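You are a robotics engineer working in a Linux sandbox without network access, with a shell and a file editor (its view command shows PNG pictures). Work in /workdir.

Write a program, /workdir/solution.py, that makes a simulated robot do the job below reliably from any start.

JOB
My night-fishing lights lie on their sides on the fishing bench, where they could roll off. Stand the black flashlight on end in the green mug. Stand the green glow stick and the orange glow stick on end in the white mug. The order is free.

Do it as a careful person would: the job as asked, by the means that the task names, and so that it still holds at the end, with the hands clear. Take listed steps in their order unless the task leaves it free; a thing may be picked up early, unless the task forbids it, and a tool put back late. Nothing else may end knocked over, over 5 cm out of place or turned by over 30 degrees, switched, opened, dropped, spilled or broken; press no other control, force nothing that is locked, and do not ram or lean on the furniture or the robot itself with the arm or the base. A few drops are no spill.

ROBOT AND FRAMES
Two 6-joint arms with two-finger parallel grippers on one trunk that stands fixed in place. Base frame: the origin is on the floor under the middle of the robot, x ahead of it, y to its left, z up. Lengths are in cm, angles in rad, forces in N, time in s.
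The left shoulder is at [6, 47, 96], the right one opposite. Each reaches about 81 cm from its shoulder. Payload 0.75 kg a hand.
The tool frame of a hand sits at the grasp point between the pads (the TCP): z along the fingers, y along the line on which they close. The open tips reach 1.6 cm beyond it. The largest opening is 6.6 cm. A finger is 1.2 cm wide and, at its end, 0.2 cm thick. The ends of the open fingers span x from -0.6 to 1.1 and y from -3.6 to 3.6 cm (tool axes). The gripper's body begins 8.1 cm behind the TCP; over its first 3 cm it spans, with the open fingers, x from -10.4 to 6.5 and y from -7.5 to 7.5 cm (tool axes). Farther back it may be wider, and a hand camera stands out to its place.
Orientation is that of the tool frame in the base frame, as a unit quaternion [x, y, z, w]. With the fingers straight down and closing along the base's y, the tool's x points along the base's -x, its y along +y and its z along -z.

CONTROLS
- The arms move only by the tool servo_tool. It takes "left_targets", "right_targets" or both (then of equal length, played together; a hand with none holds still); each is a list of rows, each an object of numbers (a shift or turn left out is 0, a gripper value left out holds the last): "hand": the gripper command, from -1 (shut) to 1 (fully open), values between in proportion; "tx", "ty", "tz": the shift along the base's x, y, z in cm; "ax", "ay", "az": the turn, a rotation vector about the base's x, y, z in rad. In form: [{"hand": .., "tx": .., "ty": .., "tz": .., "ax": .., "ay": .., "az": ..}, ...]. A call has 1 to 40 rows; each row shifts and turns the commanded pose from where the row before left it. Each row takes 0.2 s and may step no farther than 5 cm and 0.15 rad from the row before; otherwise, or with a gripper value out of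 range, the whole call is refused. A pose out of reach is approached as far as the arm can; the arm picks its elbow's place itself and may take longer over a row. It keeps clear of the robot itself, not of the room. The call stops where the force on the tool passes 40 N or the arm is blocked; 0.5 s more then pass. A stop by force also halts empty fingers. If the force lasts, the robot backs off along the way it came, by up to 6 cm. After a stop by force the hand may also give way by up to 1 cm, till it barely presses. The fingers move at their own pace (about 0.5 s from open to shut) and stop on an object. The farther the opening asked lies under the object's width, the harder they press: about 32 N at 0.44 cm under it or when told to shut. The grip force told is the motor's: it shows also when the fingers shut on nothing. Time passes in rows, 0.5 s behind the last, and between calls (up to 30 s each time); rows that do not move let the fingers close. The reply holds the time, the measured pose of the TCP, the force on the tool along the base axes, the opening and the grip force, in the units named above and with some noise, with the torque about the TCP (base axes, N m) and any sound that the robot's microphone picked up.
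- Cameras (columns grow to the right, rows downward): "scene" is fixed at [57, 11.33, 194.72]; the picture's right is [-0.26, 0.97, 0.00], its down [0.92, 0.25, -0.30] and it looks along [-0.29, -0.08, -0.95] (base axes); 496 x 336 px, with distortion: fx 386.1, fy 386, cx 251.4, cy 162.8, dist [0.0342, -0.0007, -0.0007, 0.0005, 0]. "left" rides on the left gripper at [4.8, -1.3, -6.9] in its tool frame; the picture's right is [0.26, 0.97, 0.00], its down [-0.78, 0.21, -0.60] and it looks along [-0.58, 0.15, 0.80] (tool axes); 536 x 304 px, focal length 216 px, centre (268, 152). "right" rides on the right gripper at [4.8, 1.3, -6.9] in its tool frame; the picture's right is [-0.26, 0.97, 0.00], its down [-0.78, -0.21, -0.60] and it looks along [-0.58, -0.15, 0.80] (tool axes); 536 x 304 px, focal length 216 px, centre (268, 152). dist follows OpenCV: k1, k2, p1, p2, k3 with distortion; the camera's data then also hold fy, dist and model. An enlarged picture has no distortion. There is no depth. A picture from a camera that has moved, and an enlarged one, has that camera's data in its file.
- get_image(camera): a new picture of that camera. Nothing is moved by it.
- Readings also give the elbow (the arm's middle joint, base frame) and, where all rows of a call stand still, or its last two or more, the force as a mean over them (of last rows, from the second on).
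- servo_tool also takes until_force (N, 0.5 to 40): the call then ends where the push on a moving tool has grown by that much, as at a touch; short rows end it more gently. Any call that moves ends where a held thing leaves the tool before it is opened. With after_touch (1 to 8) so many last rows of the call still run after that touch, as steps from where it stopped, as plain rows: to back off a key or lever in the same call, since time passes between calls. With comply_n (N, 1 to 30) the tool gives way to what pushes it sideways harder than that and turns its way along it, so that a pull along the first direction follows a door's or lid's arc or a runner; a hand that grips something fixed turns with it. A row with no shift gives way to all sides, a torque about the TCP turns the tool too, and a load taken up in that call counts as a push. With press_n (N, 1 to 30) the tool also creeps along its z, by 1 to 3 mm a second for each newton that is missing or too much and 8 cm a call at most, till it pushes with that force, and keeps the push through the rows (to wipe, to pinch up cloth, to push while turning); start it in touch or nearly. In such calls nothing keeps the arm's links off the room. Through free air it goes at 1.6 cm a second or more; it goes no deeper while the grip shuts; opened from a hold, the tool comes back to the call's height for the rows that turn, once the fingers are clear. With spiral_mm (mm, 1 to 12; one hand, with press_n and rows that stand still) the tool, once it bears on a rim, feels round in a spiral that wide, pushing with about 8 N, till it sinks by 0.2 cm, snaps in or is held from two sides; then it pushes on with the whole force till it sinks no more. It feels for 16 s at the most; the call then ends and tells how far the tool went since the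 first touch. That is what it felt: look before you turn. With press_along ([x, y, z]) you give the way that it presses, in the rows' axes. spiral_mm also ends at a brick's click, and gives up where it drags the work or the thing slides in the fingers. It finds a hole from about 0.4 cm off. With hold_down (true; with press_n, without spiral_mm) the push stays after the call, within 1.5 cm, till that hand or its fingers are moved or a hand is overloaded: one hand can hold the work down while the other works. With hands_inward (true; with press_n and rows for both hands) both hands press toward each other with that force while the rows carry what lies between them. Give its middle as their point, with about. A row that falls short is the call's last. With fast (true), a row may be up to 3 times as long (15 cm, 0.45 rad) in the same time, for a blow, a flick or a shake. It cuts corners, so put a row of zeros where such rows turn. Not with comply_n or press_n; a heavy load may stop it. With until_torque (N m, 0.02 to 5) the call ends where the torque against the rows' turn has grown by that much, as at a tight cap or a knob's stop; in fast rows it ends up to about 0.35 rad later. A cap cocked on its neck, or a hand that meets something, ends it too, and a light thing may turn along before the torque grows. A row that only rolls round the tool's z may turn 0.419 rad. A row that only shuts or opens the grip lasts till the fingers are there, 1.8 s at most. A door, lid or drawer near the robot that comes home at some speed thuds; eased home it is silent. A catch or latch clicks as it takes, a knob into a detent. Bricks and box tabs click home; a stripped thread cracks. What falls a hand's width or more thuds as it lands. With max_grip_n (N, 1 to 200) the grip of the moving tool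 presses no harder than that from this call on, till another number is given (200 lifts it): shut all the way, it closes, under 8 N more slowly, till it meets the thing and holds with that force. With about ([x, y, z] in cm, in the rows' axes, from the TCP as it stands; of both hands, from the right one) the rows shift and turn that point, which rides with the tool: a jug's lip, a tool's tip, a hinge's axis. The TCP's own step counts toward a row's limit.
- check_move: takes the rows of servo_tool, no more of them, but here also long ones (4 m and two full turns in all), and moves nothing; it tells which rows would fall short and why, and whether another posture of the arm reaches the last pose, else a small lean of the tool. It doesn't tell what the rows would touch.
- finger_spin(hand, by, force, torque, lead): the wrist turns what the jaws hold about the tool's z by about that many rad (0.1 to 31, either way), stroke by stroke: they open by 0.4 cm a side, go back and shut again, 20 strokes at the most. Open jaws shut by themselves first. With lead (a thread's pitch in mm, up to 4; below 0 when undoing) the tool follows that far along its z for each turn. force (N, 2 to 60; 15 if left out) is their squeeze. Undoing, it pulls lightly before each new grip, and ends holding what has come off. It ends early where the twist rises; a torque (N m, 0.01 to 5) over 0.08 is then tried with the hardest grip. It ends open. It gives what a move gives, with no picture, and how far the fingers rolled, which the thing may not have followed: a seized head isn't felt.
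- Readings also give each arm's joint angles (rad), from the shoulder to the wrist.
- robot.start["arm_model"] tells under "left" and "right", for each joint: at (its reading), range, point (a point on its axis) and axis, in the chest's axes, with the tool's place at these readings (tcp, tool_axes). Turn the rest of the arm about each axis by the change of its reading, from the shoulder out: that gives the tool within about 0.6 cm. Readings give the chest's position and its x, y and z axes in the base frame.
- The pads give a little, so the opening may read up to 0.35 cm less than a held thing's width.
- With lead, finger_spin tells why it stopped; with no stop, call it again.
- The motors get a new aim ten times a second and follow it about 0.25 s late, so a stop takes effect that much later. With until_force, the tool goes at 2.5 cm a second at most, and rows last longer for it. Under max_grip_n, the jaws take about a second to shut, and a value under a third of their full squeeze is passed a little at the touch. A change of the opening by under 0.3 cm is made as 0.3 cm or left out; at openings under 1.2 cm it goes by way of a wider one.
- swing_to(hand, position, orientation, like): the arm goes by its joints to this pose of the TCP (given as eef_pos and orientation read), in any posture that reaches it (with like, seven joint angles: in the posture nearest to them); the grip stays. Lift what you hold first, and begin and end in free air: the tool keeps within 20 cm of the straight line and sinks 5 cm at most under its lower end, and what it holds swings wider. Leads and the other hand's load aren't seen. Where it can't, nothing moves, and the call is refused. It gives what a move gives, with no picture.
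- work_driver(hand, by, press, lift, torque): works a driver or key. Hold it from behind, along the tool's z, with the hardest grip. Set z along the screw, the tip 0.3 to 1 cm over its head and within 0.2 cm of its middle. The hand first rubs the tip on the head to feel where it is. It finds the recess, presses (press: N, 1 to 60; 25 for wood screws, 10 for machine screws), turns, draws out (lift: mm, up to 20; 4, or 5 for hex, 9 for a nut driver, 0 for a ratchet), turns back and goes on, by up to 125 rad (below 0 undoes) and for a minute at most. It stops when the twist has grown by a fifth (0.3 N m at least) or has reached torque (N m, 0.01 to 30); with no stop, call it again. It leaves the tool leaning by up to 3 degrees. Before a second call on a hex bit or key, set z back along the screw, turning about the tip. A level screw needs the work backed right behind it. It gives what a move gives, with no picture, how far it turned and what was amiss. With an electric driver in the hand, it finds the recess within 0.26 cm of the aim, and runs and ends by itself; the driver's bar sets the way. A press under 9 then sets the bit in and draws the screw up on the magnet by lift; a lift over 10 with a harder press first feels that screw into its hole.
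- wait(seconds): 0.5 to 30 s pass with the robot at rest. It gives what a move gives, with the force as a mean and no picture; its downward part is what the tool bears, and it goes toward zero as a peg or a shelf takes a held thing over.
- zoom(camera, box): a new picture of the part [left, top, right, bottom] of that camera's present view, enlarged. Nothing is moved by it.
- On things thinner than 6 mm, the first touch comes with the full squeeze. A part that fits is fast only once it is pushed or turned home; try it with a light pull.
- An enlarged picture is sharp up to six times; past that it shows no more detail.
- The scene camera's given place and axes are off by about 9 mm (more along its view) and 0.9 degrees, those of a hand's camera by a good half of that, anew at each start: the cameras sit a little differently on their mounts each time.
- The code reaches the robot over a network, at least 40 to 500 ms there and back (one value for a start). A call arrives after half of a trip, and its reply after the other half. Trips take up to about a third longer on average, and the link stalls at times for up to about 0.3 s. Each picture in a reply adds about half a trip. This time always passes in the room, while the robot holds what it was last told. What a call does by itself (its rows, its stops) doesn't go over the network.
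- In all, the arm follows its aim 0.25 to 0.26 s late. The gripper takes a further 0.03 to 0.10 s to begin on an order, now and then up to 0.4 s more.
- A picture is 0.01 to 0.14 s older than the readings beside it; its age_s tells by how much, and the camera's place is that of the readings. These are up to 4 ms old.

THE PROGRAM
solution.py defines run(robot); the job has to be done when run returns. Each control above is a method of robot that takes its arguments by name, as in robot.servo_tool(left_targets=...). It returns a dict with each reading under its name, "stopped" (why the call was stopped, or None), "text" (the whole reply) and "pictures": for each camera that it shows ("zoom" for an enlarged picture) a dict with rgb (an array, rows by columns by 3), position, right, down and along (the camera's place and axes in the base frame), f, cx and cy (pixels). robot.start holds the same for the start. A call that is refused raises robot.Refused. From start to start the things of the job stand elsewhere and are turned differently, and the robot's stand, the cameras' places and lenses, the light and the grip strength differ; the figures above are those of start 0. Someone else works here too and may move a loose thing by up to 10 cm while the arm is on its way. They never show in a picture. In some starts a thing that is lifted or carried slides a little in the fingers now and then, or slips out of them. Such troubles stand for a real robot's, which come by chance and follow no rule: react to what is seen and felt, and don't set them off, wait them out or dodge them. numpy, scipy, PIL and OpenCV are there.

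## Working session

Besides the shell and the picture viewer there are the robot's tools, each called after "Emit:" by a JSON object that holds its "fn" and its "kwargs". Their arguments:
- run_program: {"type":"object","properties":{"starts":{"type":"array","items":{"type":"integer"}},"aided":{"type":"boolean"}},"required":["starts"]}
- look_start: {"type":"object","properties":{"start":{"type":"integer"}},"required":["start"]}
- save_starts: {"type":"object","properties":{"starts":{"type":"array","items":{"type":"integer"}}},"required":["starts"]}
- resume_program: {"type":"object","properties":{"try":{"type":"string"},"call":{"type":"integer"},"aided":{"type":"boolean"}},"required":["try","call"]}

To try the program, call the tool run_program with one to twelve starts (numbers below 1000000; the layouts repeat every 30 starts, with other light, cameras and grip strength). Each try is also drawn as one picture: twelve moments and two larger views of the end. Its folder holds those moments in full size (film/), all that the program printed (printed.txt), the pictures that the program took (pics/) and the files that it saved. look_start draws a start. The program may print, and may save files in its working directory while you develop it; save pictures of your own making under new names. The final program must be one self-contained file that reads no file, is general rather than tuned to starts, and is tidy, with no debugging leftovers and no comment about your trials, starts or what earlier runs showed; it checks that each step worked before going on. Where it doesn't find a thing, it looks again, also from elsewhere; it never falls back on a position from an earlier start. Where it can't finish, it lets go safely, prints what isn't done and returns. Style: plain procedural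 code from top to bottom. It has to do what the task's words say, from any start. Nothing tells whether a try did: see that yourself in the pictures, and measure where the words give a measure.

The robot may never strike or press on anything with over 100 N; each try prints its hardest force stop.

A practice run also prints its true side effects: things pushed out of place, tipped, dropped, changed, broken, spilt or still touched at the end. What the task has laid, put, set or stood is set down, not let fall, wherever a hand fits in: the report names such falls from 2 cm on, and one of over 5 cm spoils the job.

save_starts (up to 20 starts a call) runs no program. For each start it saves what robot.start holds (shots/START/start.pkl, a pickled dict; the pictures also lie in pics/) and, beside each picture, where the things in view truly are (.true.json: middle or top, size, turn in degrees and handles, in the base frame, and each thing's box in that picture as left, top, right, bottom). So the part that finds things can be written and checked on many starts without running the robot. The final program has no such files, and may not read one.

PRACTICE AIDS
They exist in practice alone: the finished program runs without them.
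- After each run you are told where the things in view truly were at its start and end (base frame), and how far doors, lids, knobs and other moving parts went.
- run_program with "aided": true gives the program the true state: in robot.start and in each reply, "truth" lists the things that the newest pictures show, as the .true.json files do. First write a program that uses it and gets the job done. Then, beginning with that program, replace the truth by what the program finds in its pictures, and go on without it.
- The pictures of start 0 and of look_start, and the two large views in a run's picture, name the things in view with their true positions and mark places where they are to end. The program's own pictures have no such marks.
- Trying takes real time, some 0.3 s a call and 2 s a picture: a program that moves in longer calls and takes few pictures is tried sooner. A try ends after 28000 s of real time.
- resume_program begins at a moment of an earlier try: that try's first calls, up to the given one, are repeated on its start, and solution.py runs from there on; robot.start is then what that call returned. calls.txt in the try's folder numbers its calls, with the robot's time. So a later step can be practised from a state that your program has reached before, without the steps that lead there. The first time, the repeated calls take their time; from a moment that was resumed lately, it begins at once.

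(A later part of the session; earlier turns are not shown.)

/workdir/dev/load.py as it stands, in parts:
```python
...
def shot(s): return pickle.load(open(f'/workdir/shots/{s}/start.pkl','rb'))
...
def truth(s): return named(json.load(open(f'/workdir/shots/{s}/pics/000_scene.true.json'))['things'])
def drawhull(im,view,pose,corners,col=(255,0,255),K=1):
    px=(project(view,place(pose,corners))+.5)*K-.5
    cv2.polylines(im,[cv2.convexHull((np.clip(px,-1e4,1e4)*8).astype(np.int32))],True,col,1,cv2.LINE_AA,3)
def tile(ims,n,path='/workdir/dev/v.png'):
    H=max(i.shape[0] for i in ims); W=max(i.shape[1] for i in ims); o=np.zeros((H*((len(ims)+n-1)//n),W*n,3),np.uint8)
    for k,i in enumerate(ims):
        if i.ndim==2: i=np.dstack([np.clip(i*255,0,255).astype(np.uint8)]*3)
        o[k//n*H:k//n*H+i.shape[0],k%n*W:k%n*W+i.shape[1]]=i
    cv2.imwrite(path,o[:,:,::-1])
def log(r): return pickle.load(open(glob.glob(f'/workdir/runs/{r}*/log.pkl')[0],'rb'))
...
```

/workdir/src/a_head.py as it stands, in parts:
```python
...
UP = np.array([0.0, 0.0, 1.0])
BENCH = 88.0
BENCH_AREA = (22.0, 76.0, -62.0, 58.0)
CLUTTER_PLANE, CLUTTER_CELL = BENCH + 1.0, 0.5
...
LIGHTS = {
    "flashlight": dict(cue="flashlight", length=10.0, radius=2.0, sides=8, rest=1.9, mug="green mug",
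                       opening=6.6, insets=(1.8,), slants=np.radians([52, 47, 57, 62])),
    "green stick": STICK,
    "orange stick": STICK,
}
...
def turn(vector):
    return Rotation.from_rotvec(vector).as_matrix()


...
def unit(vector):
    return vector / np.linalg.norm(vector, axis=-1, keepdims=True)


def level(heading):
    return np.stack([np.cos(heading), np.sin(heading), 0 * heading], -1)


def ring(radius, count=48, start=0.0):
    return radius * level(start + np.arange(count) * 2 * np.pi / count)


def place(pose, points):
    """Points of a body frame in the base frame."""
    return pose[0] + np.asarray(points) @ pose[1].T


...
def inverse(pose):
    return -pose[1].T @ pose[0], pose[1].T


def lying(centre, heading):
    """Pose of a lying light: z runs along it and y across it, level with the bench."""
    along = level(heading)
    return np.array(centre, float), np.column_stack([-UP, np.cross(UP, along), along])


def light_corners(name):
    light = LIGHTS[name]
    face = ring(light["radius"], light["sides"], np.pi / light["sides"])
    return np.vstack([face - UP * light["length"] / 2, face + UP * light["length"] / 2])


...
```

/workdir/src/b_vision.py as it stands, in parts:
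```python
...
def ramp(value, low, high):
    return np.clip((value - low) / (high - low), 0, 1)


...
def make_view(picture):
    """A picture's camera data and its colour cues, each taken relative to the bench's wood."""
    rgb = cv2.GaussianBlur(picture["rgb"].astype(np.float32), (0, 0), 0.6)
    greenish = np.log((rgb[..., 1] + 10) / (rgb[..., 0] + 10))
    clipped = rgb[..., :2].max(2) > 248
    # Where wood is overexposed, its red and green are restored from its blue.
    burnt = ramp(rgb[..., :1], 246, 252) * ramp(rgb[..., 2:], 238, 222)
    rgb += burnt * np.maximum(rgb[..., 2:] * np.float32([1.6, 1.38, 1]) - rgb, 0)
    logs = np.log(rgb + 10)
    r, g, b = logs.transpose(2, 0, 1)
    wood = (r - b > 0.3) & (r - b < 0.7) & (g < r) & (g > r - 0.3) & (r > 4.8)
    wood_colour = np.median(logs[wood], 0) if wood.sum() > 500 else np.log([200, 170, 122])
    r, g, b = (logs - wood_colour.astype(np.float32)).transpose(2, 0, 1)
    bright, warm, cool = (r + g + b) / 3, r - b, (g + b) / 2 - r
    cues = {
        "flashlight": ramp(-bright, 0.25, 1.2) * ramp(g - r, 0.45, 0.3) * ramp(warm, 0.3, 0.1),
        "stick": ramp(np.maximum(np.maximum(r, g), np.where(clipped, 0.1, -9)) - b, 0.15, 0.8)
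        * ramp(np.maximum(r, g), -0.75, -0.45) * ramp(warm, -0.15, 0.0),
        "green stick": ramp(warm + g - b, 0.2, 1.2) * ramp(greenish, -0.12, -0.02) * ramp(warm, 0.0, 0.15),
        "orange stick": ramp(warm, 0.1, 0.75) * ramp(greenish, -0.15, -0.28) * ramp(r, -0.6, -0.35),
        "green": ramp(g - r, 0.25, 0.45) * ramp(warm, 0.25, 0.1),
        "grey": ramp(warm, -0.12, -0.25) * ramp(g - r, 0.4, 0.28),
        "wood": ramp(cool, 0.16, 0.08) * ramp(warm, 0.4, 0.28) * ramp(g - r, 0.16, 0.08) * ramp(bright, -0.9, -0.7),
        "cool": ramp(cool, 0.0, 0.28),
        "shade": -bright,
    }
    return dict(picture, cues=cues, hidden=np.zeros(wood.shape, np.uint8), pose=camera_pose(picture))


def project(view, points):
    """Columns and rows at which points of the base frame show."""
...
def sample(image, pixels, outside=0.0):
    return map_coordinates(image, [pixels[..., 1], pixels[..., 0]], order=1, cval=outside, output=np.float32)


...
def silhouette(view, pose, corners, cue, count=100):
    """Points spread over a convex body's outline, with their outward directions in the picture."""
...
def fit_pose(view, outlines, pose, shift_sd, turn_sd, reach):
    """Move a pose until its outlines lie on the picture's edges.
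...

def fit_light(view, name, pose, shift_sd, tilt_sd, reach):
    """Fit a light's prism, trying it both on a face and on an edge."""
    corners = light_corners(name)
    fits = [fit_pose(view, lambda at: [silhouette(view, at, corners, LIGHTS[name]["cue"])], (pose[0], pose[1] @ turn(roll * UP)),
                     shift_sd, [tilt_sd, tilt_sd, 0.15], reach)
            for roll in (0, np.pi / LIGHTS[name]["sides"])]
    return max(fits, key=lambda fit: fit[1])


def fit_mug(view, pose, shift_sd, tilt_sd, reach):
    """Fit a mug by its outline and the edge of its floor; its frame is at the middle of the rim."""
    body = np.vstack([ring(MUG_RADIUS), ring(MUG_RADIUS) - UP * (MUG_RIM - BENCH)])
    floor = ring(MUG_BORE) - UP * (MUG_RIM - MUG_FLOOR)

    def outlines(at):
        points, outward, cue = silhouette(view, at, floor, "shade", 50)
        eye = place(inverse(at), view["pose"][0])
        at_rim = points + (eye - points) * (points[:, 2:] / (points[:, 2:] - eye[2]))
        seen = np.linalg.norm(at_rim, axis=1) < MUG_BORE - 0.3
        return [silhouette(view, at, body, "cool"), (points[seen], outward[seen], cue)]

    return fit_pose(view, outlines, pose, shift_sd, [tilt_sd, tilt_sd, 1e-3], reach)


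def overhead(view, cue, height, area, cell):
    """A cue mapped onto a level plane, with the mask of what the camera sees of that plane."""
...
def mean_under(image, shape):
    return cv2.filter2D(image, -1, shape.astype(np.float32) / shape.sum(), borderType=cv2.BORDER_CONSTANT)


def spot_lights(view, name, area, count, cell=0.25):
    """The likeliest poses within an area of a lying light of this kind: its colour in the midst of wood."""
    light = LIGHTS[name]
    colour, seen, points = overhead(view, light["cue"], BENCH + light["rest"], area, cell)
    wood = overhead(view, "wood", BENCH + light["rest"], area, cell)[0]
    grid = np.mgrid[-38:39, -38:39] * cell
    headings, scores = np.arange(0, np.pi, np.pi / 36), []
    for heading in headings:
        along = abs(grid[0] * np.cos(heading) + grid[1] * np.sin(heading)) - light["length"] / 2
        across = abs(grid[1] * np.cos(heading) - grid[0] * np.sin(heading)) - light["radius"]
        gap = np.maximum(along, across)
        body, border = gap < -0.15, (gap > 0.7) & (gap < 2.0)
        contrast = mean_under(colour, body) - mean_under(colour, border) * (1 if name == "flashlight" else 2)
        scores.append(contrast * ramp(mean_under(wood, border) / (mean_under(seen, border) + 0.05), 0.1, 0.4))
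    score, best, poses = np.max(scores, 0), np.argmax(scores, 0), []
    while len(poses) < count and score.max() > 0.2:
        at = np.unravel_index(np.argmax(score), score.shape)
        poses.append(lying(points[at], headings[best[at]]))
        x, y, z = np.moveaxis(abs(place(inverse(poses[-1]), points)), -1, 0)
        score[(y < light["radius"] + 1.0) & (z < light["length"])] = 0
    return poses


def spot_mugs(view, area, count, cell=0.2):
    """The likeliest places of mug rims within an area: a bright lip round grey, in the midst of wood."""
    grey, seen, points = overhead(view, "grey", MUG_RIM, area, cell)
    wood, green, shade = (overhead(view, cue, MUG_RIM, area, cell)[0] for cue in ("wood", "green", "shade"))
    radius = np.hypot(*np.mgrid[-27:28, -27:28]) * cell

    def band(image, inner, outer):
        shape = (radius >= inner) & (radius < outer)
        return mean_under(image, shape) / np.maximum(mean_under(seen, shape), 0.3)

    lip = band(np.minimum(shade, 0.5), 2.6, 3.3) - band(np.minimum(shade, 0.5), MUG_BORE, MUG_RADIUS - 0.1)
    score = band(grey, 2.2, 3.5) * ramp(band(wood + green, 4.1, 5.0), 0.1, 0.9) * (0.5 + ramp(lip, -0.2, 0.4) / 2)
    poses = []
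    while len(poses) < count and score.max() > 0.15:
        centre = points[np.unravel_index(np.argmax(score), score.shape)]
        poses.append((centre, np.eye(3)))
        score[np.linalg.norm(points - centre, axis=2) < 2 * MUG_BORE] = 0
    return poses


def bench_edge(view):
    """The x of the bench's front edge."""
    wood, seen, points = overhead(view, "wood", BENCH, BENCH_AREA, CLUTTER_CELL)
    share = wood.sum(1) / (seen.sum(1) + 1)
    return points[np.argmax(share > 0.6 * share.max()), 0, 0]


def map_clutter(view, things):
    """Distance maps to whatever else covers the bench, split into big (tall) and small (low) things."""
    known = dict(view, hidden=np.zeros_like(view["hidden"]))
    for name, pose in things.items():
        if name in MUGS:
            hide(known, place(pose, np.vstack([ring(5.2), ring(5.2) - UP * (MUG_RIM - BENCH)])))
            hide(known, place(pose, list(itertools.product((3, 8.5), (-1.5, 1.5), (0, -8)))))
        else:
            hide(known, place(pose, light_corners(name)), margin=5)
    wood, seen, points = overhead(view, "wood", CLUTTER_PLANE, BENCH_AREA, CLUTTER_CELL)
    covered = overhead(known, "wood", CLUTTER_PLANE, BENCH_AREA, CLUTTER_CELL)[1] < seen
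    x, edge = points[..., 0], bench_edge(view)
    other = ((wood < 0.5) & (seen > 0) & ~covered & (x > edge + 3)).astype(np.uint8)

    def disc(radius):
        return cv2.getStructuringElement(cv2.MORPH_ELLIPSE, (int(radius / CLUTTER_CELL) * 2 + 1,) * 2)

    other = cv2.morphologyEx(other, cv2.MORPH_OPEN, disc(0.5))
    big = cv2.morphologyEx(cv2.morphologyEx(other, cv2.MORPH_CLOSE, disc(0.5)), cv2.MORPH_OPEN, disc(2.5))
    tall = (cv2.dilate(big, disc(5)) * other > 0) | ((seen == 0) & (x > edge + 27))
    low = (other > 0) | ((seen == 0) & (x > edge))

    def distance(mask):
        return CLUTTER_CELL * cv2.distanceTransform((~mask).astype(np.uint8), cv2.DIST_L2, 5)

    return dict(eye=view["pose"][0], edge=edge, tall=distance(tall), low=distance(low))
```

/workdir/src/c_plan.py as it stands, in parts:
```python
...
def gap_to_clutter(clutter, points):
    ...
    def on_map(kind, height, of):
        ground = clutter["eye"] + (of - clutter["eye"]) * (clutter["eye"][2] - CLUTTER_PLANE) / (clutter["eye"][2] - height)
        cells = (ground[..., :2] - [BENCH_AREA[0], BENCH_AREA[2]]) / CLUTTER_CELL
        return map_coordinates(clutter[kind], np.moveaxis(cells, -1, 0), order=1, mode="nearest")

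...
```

```bash
cd /workdir; cat > dev/t_x.py <<'E'
import sys; exec(open('/workdir/dev/load.py').read())
ims=[]
for s in (0,11,33,19):
    p=shot(s)['pictures']['scene']; v=make_view(p); e=bench_edge(v); im=p['rgb'].copy()
    for n,k in (('flashlight',2),('green stick',3)):
        for P in spot_lights(v,n,(e-8,)+BENCH_AREA[1:],k):
            f=fit_light(v,n,P,[1,1,.03],.03,3); drawhull(im,v,f[0],light_corners(n)); print(s,n,f[0][0],f[1:])
    ims+=[im,v['cues']['stick'],v['cues']['flashlight']]
tile(ims,3)
E
python dev/t_x.py
```

```text
0 flashlight [ 39.81 -27.6   89.9 ] (np.float64(1.0), np.float64(1.0))
0 flashlight [ 70.01 -42.57  89.9 ] (np.float64(0.86), np.float64(0.86))
0 green stick [ 47.45 -13.05  88.7 ] (np.float64(0.99), np.float64(0.99))
0 green stick [62.01 29.53 88.7 ] (np.float64(0.27), np.float64(0.27))
0 green stick [40.83 17.95 88.7 ] (np.float64(0.7), np.float64(0.7))
11 flashlight [ 44.71 -34.49  89.9 ] (np.float64(0.95), np.float64(0.95))
11 flashlight [ 64.28 -23.81  89.9 ] (np.float64(0.76), np.float64(0.76))
11 green stick [ 51.69 -15.98  88.7 ] (np.float64(1.0), np.float64(1.0))
11 green stick [51.12 18.28 88.7 ] (np.float64(0.6), np.float64(0.6))
11 green stick [59.17 15.92 88.7 ] (np.float64(0.14), np.float64(0.14))
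33 flashlight [25.38 53.31 89.9 ] (np.float64(0.22), np.float64(0.2558139534883721))
33 flashlight [ 33.46 -21.07  89.9 ] (np.float64(0.42), np.float64(0.42))
33 green stick [37.2  -2.84 88.7 ] (np.float64(0.94), np.float64(0.94))
33 green stick [39.48 29.51 88.7 ] (np.float64(0.37), np.float64(0.37))
33 green stick [39.95 35.56 88.7 ] (np.float64(0.14), np.float64(0.14))
19 flashlight [ 33.32 -20.29  89.9 ] (np.float64(0.71), np.float64(0.71))
19 flashlight [33.53 44.94 89.9 ] (np.float64(0.32), np.float64(0.32))
19 green stick [43.51 32.44 88.7 ] (np.float64(0.99), np.float64(0.99))
19 green stick [43.22  4.92 88.7 ] (np.float64(0.92), np.float64(0.92))
19 green stick [52.36 51.37 88.7 ] (np.float64(0.41), np.float64(0.41))
```

View /workdir/dev/v.png

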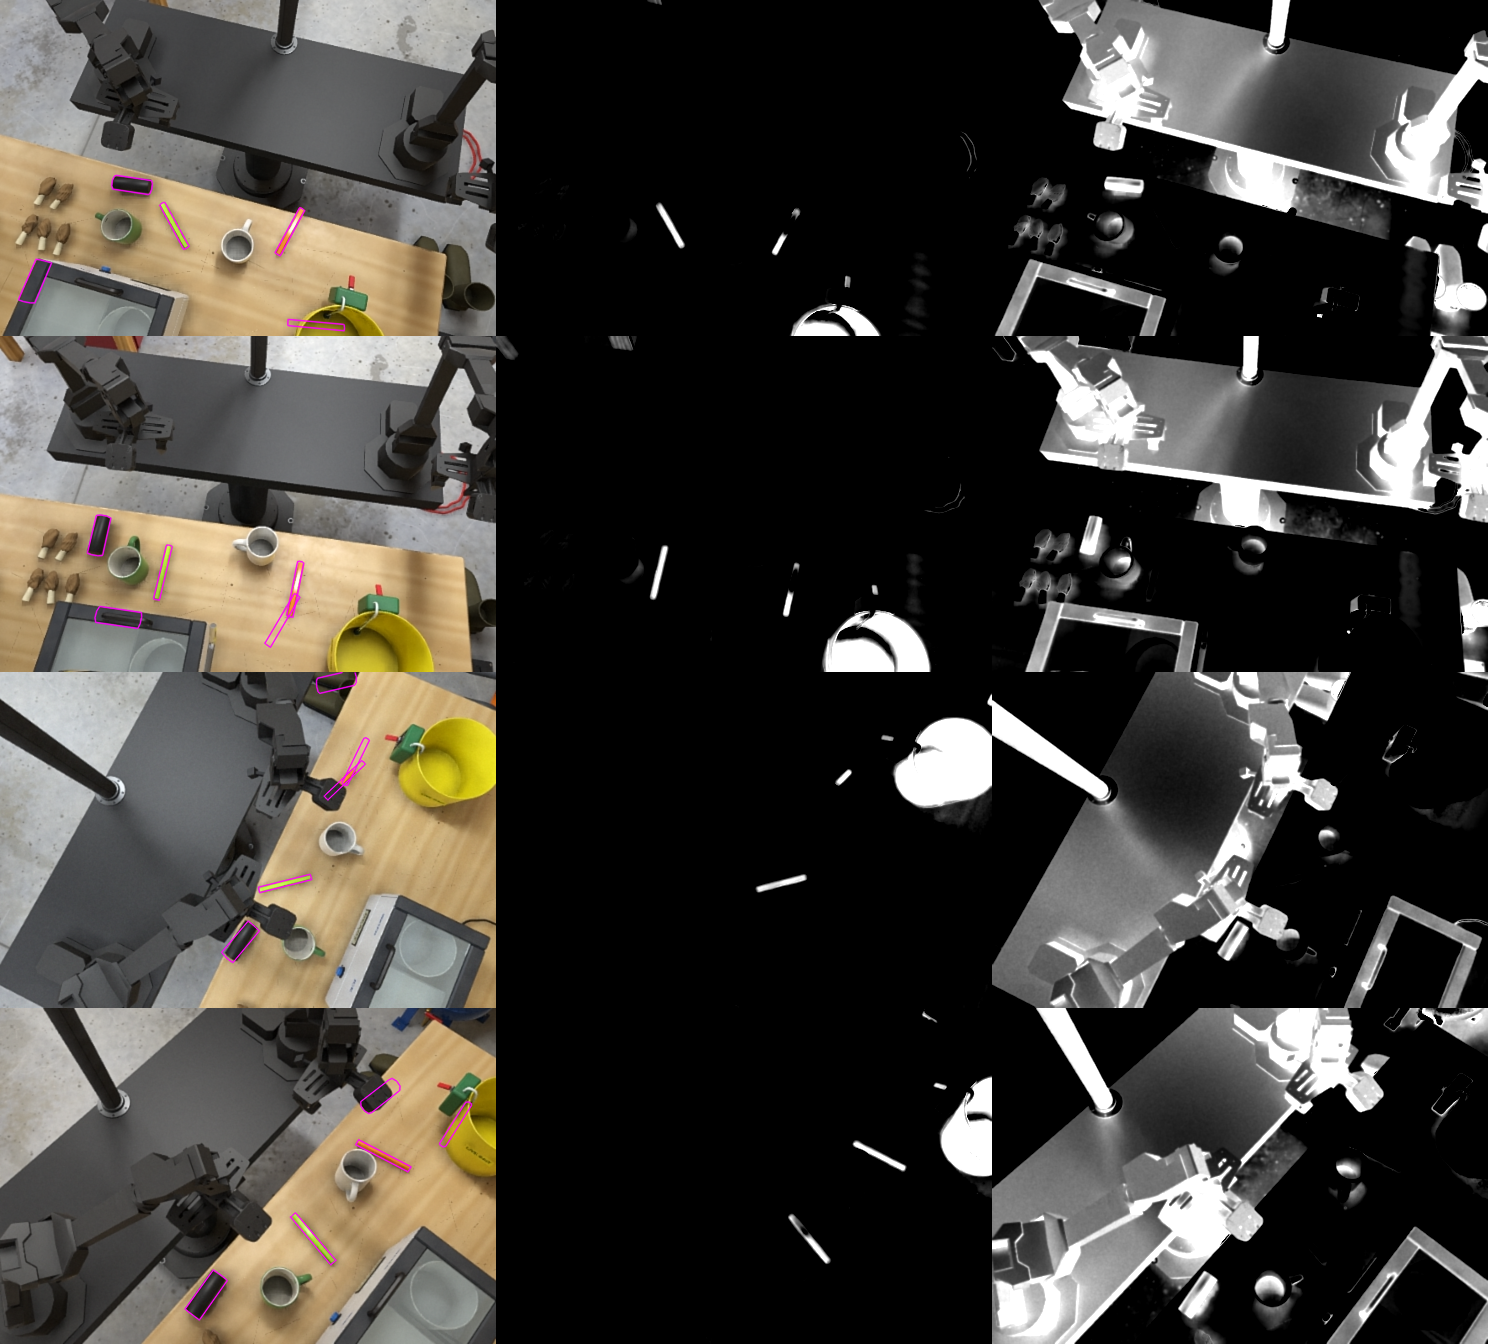

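```bash
cd /workdir; python - <<'E'
a=open('src/a_head.py').read()
a=a.replace('''def light_corners(name):
    light = LIGHTS[name]
    face = ring(light["radius"], light["sides"], np.pi / light["sides"])
    return np.vstack([face - UP * light["length"] / 2, face + UP * light["length"] / 2])
''','''def upright(foot, down, name, heading=0.0):
    """Pose of a light standing on its foot: z runs down along it and x toward the heading."""
    across = unit(np.cross(down, level(heading)))
    return foot - down * LIGHTS[name]["length"] / 2, np.column_stack([np.cross(across, down), across, down])


def light_corners(name, grown=0.0):
    light = LIGHTS[name]
    face, half = ring(light["radius"] + grown, light["sides"], np.pi / light["sides"]), light["length"] / 2 + grown
    return np.vstack([face - UP * half, face + UP * half])
''')
open('src/a_head.py','w').write(a)

b=open('src/b_vision.py').read()
old=b[b.index('    cues = {'):b.index('        "green": ramp')]
new='''    peak = np.maximum(r, g)
    stick = ramp(np.where(clipped, np.maximum(peak, 0.1), peak) - b, 0.15, 0.8) * ramp(peak, -0.75, -0.45) * ramp(warm, -0.15, 0)
    cues = {
        "flashlight": ramp(-bright, 0.25, 1.2) * ramp(g - r, 0.45, 0.3) * ramp(warm, 0.3, 0.1),
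        "stick": stick,
        "green stick": stick * ramp(greenish, -0.12, -0.02),
        "orange stick": stick * ramp(greenish, -0.1, -0.25),
'''
b=b.replace(old,new)
old=b[b.index('def fit_light'):b.index('def fit_mug')]
new='''def fit_light(view, name, guesses, shift_sd, tilt_sd, reach, cue=None):
    """Fit a light's prism from the likeliest of some poses, turned both to a face and to an edge."""
    cue = cue or LIGHTS[name]["cue"]

    def colour(pose, grown):
        pixels = project(view, place(pose, silhouette(view, pose, light_corners(name, grown), cue, 40)[0]))
        seen = sample(view["hidden"], pixels, 1.0) == 0
        return np.sum(sample(view["cues"][cue], pixels) * seen) / (seen.sum() + 4)

    likeliest = sorted(guesses, key=lambda pose: colour(pose, 0.7) - colour(pose, -0.35))[:2]
    corners = light_corners(name)
    fits = [fit_pose(view, lambda at: [silhouette(view, at, corners, cue)], (pose[0], pose[1] @ turn(roll * UP)),
                     shift_sd, np.r_[np.ones(2) * tilt_sd, 0.15], reach)
            for pose in likeliest for roll in (0, np.pi / LIGHTS[name]["sides"])]
    return max(fits, key=lambda fit: fit[1])


'''
b=b.replace(old,new)
old=b[b.index('def spot_lights'):b.index('def spot_mugs')]
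new='''def spot_lights(view, name, edge, count, cell=0.25):
    """The likeliest poses of a light of this kind lying on the bench: its colour in the midst of wood."""
    light = LIGHTS[name]
    colour, seen, points = overhead(view, light["cue"], BENCH + light["rest"], (edge + 0.5, *BENCH_AREA[1:]), cell)
    wood = overhead(view, "wood", BENCH + light["rest"], (edge + 0.5, *BENCH_AREA[1:]), cell)[0]
    grid = np.mgrid[-38:39, -38:39] * cell
    headings, scores = np.arange(0, np.pi, np.pi / 36), []
    for heading in headings:
        along = abs(grid[0] * np.cos(heading) + grid[1] * np.sin(heading)) - light["length"] / 2
        across = abs(grid[1] * np.cos(heading) - grid[0] * np.sin(heading)) - light["radius"]
        gap = np.maximum(along, across)
        body, border = gap < -0.15, (gap > 0.7) & (gap < 2.0)
        contrast = mean_under(colour, body) - mean_under(colour, border)
        scores.append(contrast * ramp(mean_under(wood, border) / (mean_under(seen, border) + 0.02), 0.45, 0.7))
    score, best, poses = np.max(scores, 0), np.argmax(scores, 0), []
    while len(poses) < count and score.max() > 0.2:
        at = np.unravel_index(np.argmax(score), score.shape)
        poses.append(lying(points[at], headings[best[at]]))
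        x, y, z = np.moveaxis(abs(place(inverse(poses[-1]), points)), -1, 0)
        score[(y < light["radius"] + 1.0) & (z < light["length"])] = 0
    return poses


'''
b=b.replace(old,new)
b=b.replace('''    return dict(eye=view["pose"][0], edge=edge, tall''','''    return dict(eye=view["pose"][0], origin=points[0, 0], edge=edge, tall''')
open('src/b_vision.py','w').write(b)
c=open('src/c_plan.py').read()
c=c.replace("cells = (ground[..., :2] - [BENCH_AREA[0], BENCH_AREA[2]]) / CLUTTER_CELL","cells = (ground - clutter[\"origin\"])[..., :2] / CLUTTER_CELL")
open('src/c_plan.py','w').write(c)
E
cat > dev/t_scene.py <<'E'
import sys; exec(open('/workdir/dev/load.py').read())
V=[(s,shot(s)['pictures']['scene']) for s in range(40)]+[(int(d.split('start')[1]),[l[2]['pictures'].get('scene') for l in pickle.load(open(d+'/log.pkl','rb')) if l[0]=='get_image'][0]) for d in glob.glob('/workdir/runs/006*')]
for i,(s,p) in enumerate(V):
    v=make_view(p); T=truth(s); e=bench_edge(v); o=[]
    for n,ns in (('flashlight',['flashlight']),('green stick',['green stick','orange stick'])):
        for P in spot_lights(v,n,e,len(ns)+1):
            f=fit_light(v,n,[P],[1,1,.03],.03,3); d=min(np.linalg.norm(T[m][0]-f[0][0]) for m in ns)
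            o.append(f"{n[0]}{'+' if d<4.5 else '-'}{f[2]:.2f}")
    print(s,e,*o,end='\n' if i%3==2 else '  |  ')
E
python dev/t_scene.py
```

```text
0 35.5 f+1.00 f-0.23 g+0.99 g+0.68 g-0.18  |  1 30.5 f+0.97 f-0.22 g+0.98 g+0.98 g-0.12  |  2 36.0 f+0.65 f-0.40 g+1.00 g+0.85 g-0.21
3 30.0 f-0.16 f+0.19 g+0.99 g+0.93 g-0.20  |  4 38.0 f+0.96 f-0.26 g+0.98 g-0.79 g-0.14  |  5 28.0 f+0.97 f-0.22 g+1.00 g+1.00 g-0.23
6 35.0 f-0.82 f-0.58 g+0.97 g+0.83 g-0.18  |  7 36.0 f+0.50 f-0.24 g+0.85 g+0.72 g-0.10  |  8 40.5 f-0.38 f+1.00 g+1.00 g+0.83 g-0.27
9 29.5 f+0.76 f-0.23 g+0.98 g+0.97 g-0.21  |  10 32.0 f+1.00 f-0.28 g+0.92 g+0.59 g-0.19  |  11 36.5 f+0.95 f-0.24 g+1.00 g+0.60 g-0.22
12 35.5 f+0.92 f-0.31 g+0.84 g+0.81 g-0.28  |  13 32.5 f-0.35 f-0.50 g+0.99 g+0.93 g-0.27  |  14 28.0 f+0.99 f-0.38 g+1.00 g+0.55 g-0.15
15 40.0 f+0.92 f-0.29 g+0.87 g+0.78 g-0.05  |  16 39.0 f+1.00 f-0.24 g+0.84 g+0.82 g-0.29  |  17 39.5 f+0.98 f-0.21 g+1.00 g+0.94 g-0.16
18 34.0 f+0.86 f-0.38 g+1.00 g+0.82 g-0.25  |  19 30.0 f-0.33 f+0.73 g+0.99 g+0.92 g-0.18  |  20 36.0 f+1.00 f-0.22 g+1.00 g+1.00 g-0.14
21 36.0 f-0.37 f+0.98 g+0.97 g+1.00 g-0.13  |  22 38.5 f-0.44 f+0.99 g+0.99 g+0.98 g-0.13  |  23 31.5 f+0.96 f-0.21 g+0.83 g+0.71 g-0.12
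24 35.5 f+0.56 f-0.26 g+0.93 g+0.79 g-0.20  |  25 35.0 f+0.89 f-0.26 g+0.90 g+0.63 g-0.36  |  26 36.0 f+0.97 f-0.01 g+0.96 g+0.89 g-0.09
27 34.5 f+0.85 f-0.13 g+0.94 g+0.92 g-0.29  |  28 37.5 f+0.58 f-0.13 g+0.94 g+0.75 g-0.15  |  29 40.5 f+0.99 f-0.40 g+1.00 g+1.00 g-0.18
30 36.0 f+0.81 f-0.37 g+0.89 g-0.19 g+0.88  |  31 30.5 f+1.00 f-0.32 g+1.00 g+1.00 g-0.14  |  32 35.5 f-0.32 f+0.94 g+0.98 g+0.67 g+0.17
33 31.0 f+0.83 f-0.30 g+0.94 g-0.36 g-0.15  |  34 36.0 f+0.75 f-0.25 g+1.00 g+0.86 g-0.20  |  35 30.0 f-0.45 f-0.16 g+1.00 g+0.91 g-0.21
36 36.0 f-0.43 f+0.61 g+0.93 g+0.76 g-0.14  |  37 34.0 f+0.74 f-0.31 g+0.75 g+0.68 g+0.16  |  38 40.5 f-0.37 f+1.00 g+1.00 g+0.92 g-0.22
39 30.0 f+0.99 f-0.29 g+0.99 g+0.79 g-0.23  |  19 30.0 f+0.99 f-0.42 g+0.97 g+0.87 g-0.15  |  12 35.5 f+0.92 f-0.35 g+0.82 g+0.82 g-0.30
0 35.5 f+0.97 f-0.24 g+0.99 g+0.63 g-0.18  |  3 30.0 f+0.58 f-0.16 g+0.99 g+0.93 g-0.18  |  1 30.5 f+0.97 f-0.98 g+0.99 g+0.98 g-0.18
10 31.0 f+1.00 f-0.16 g+0.95 g+0.79 g-0.16  |  
```

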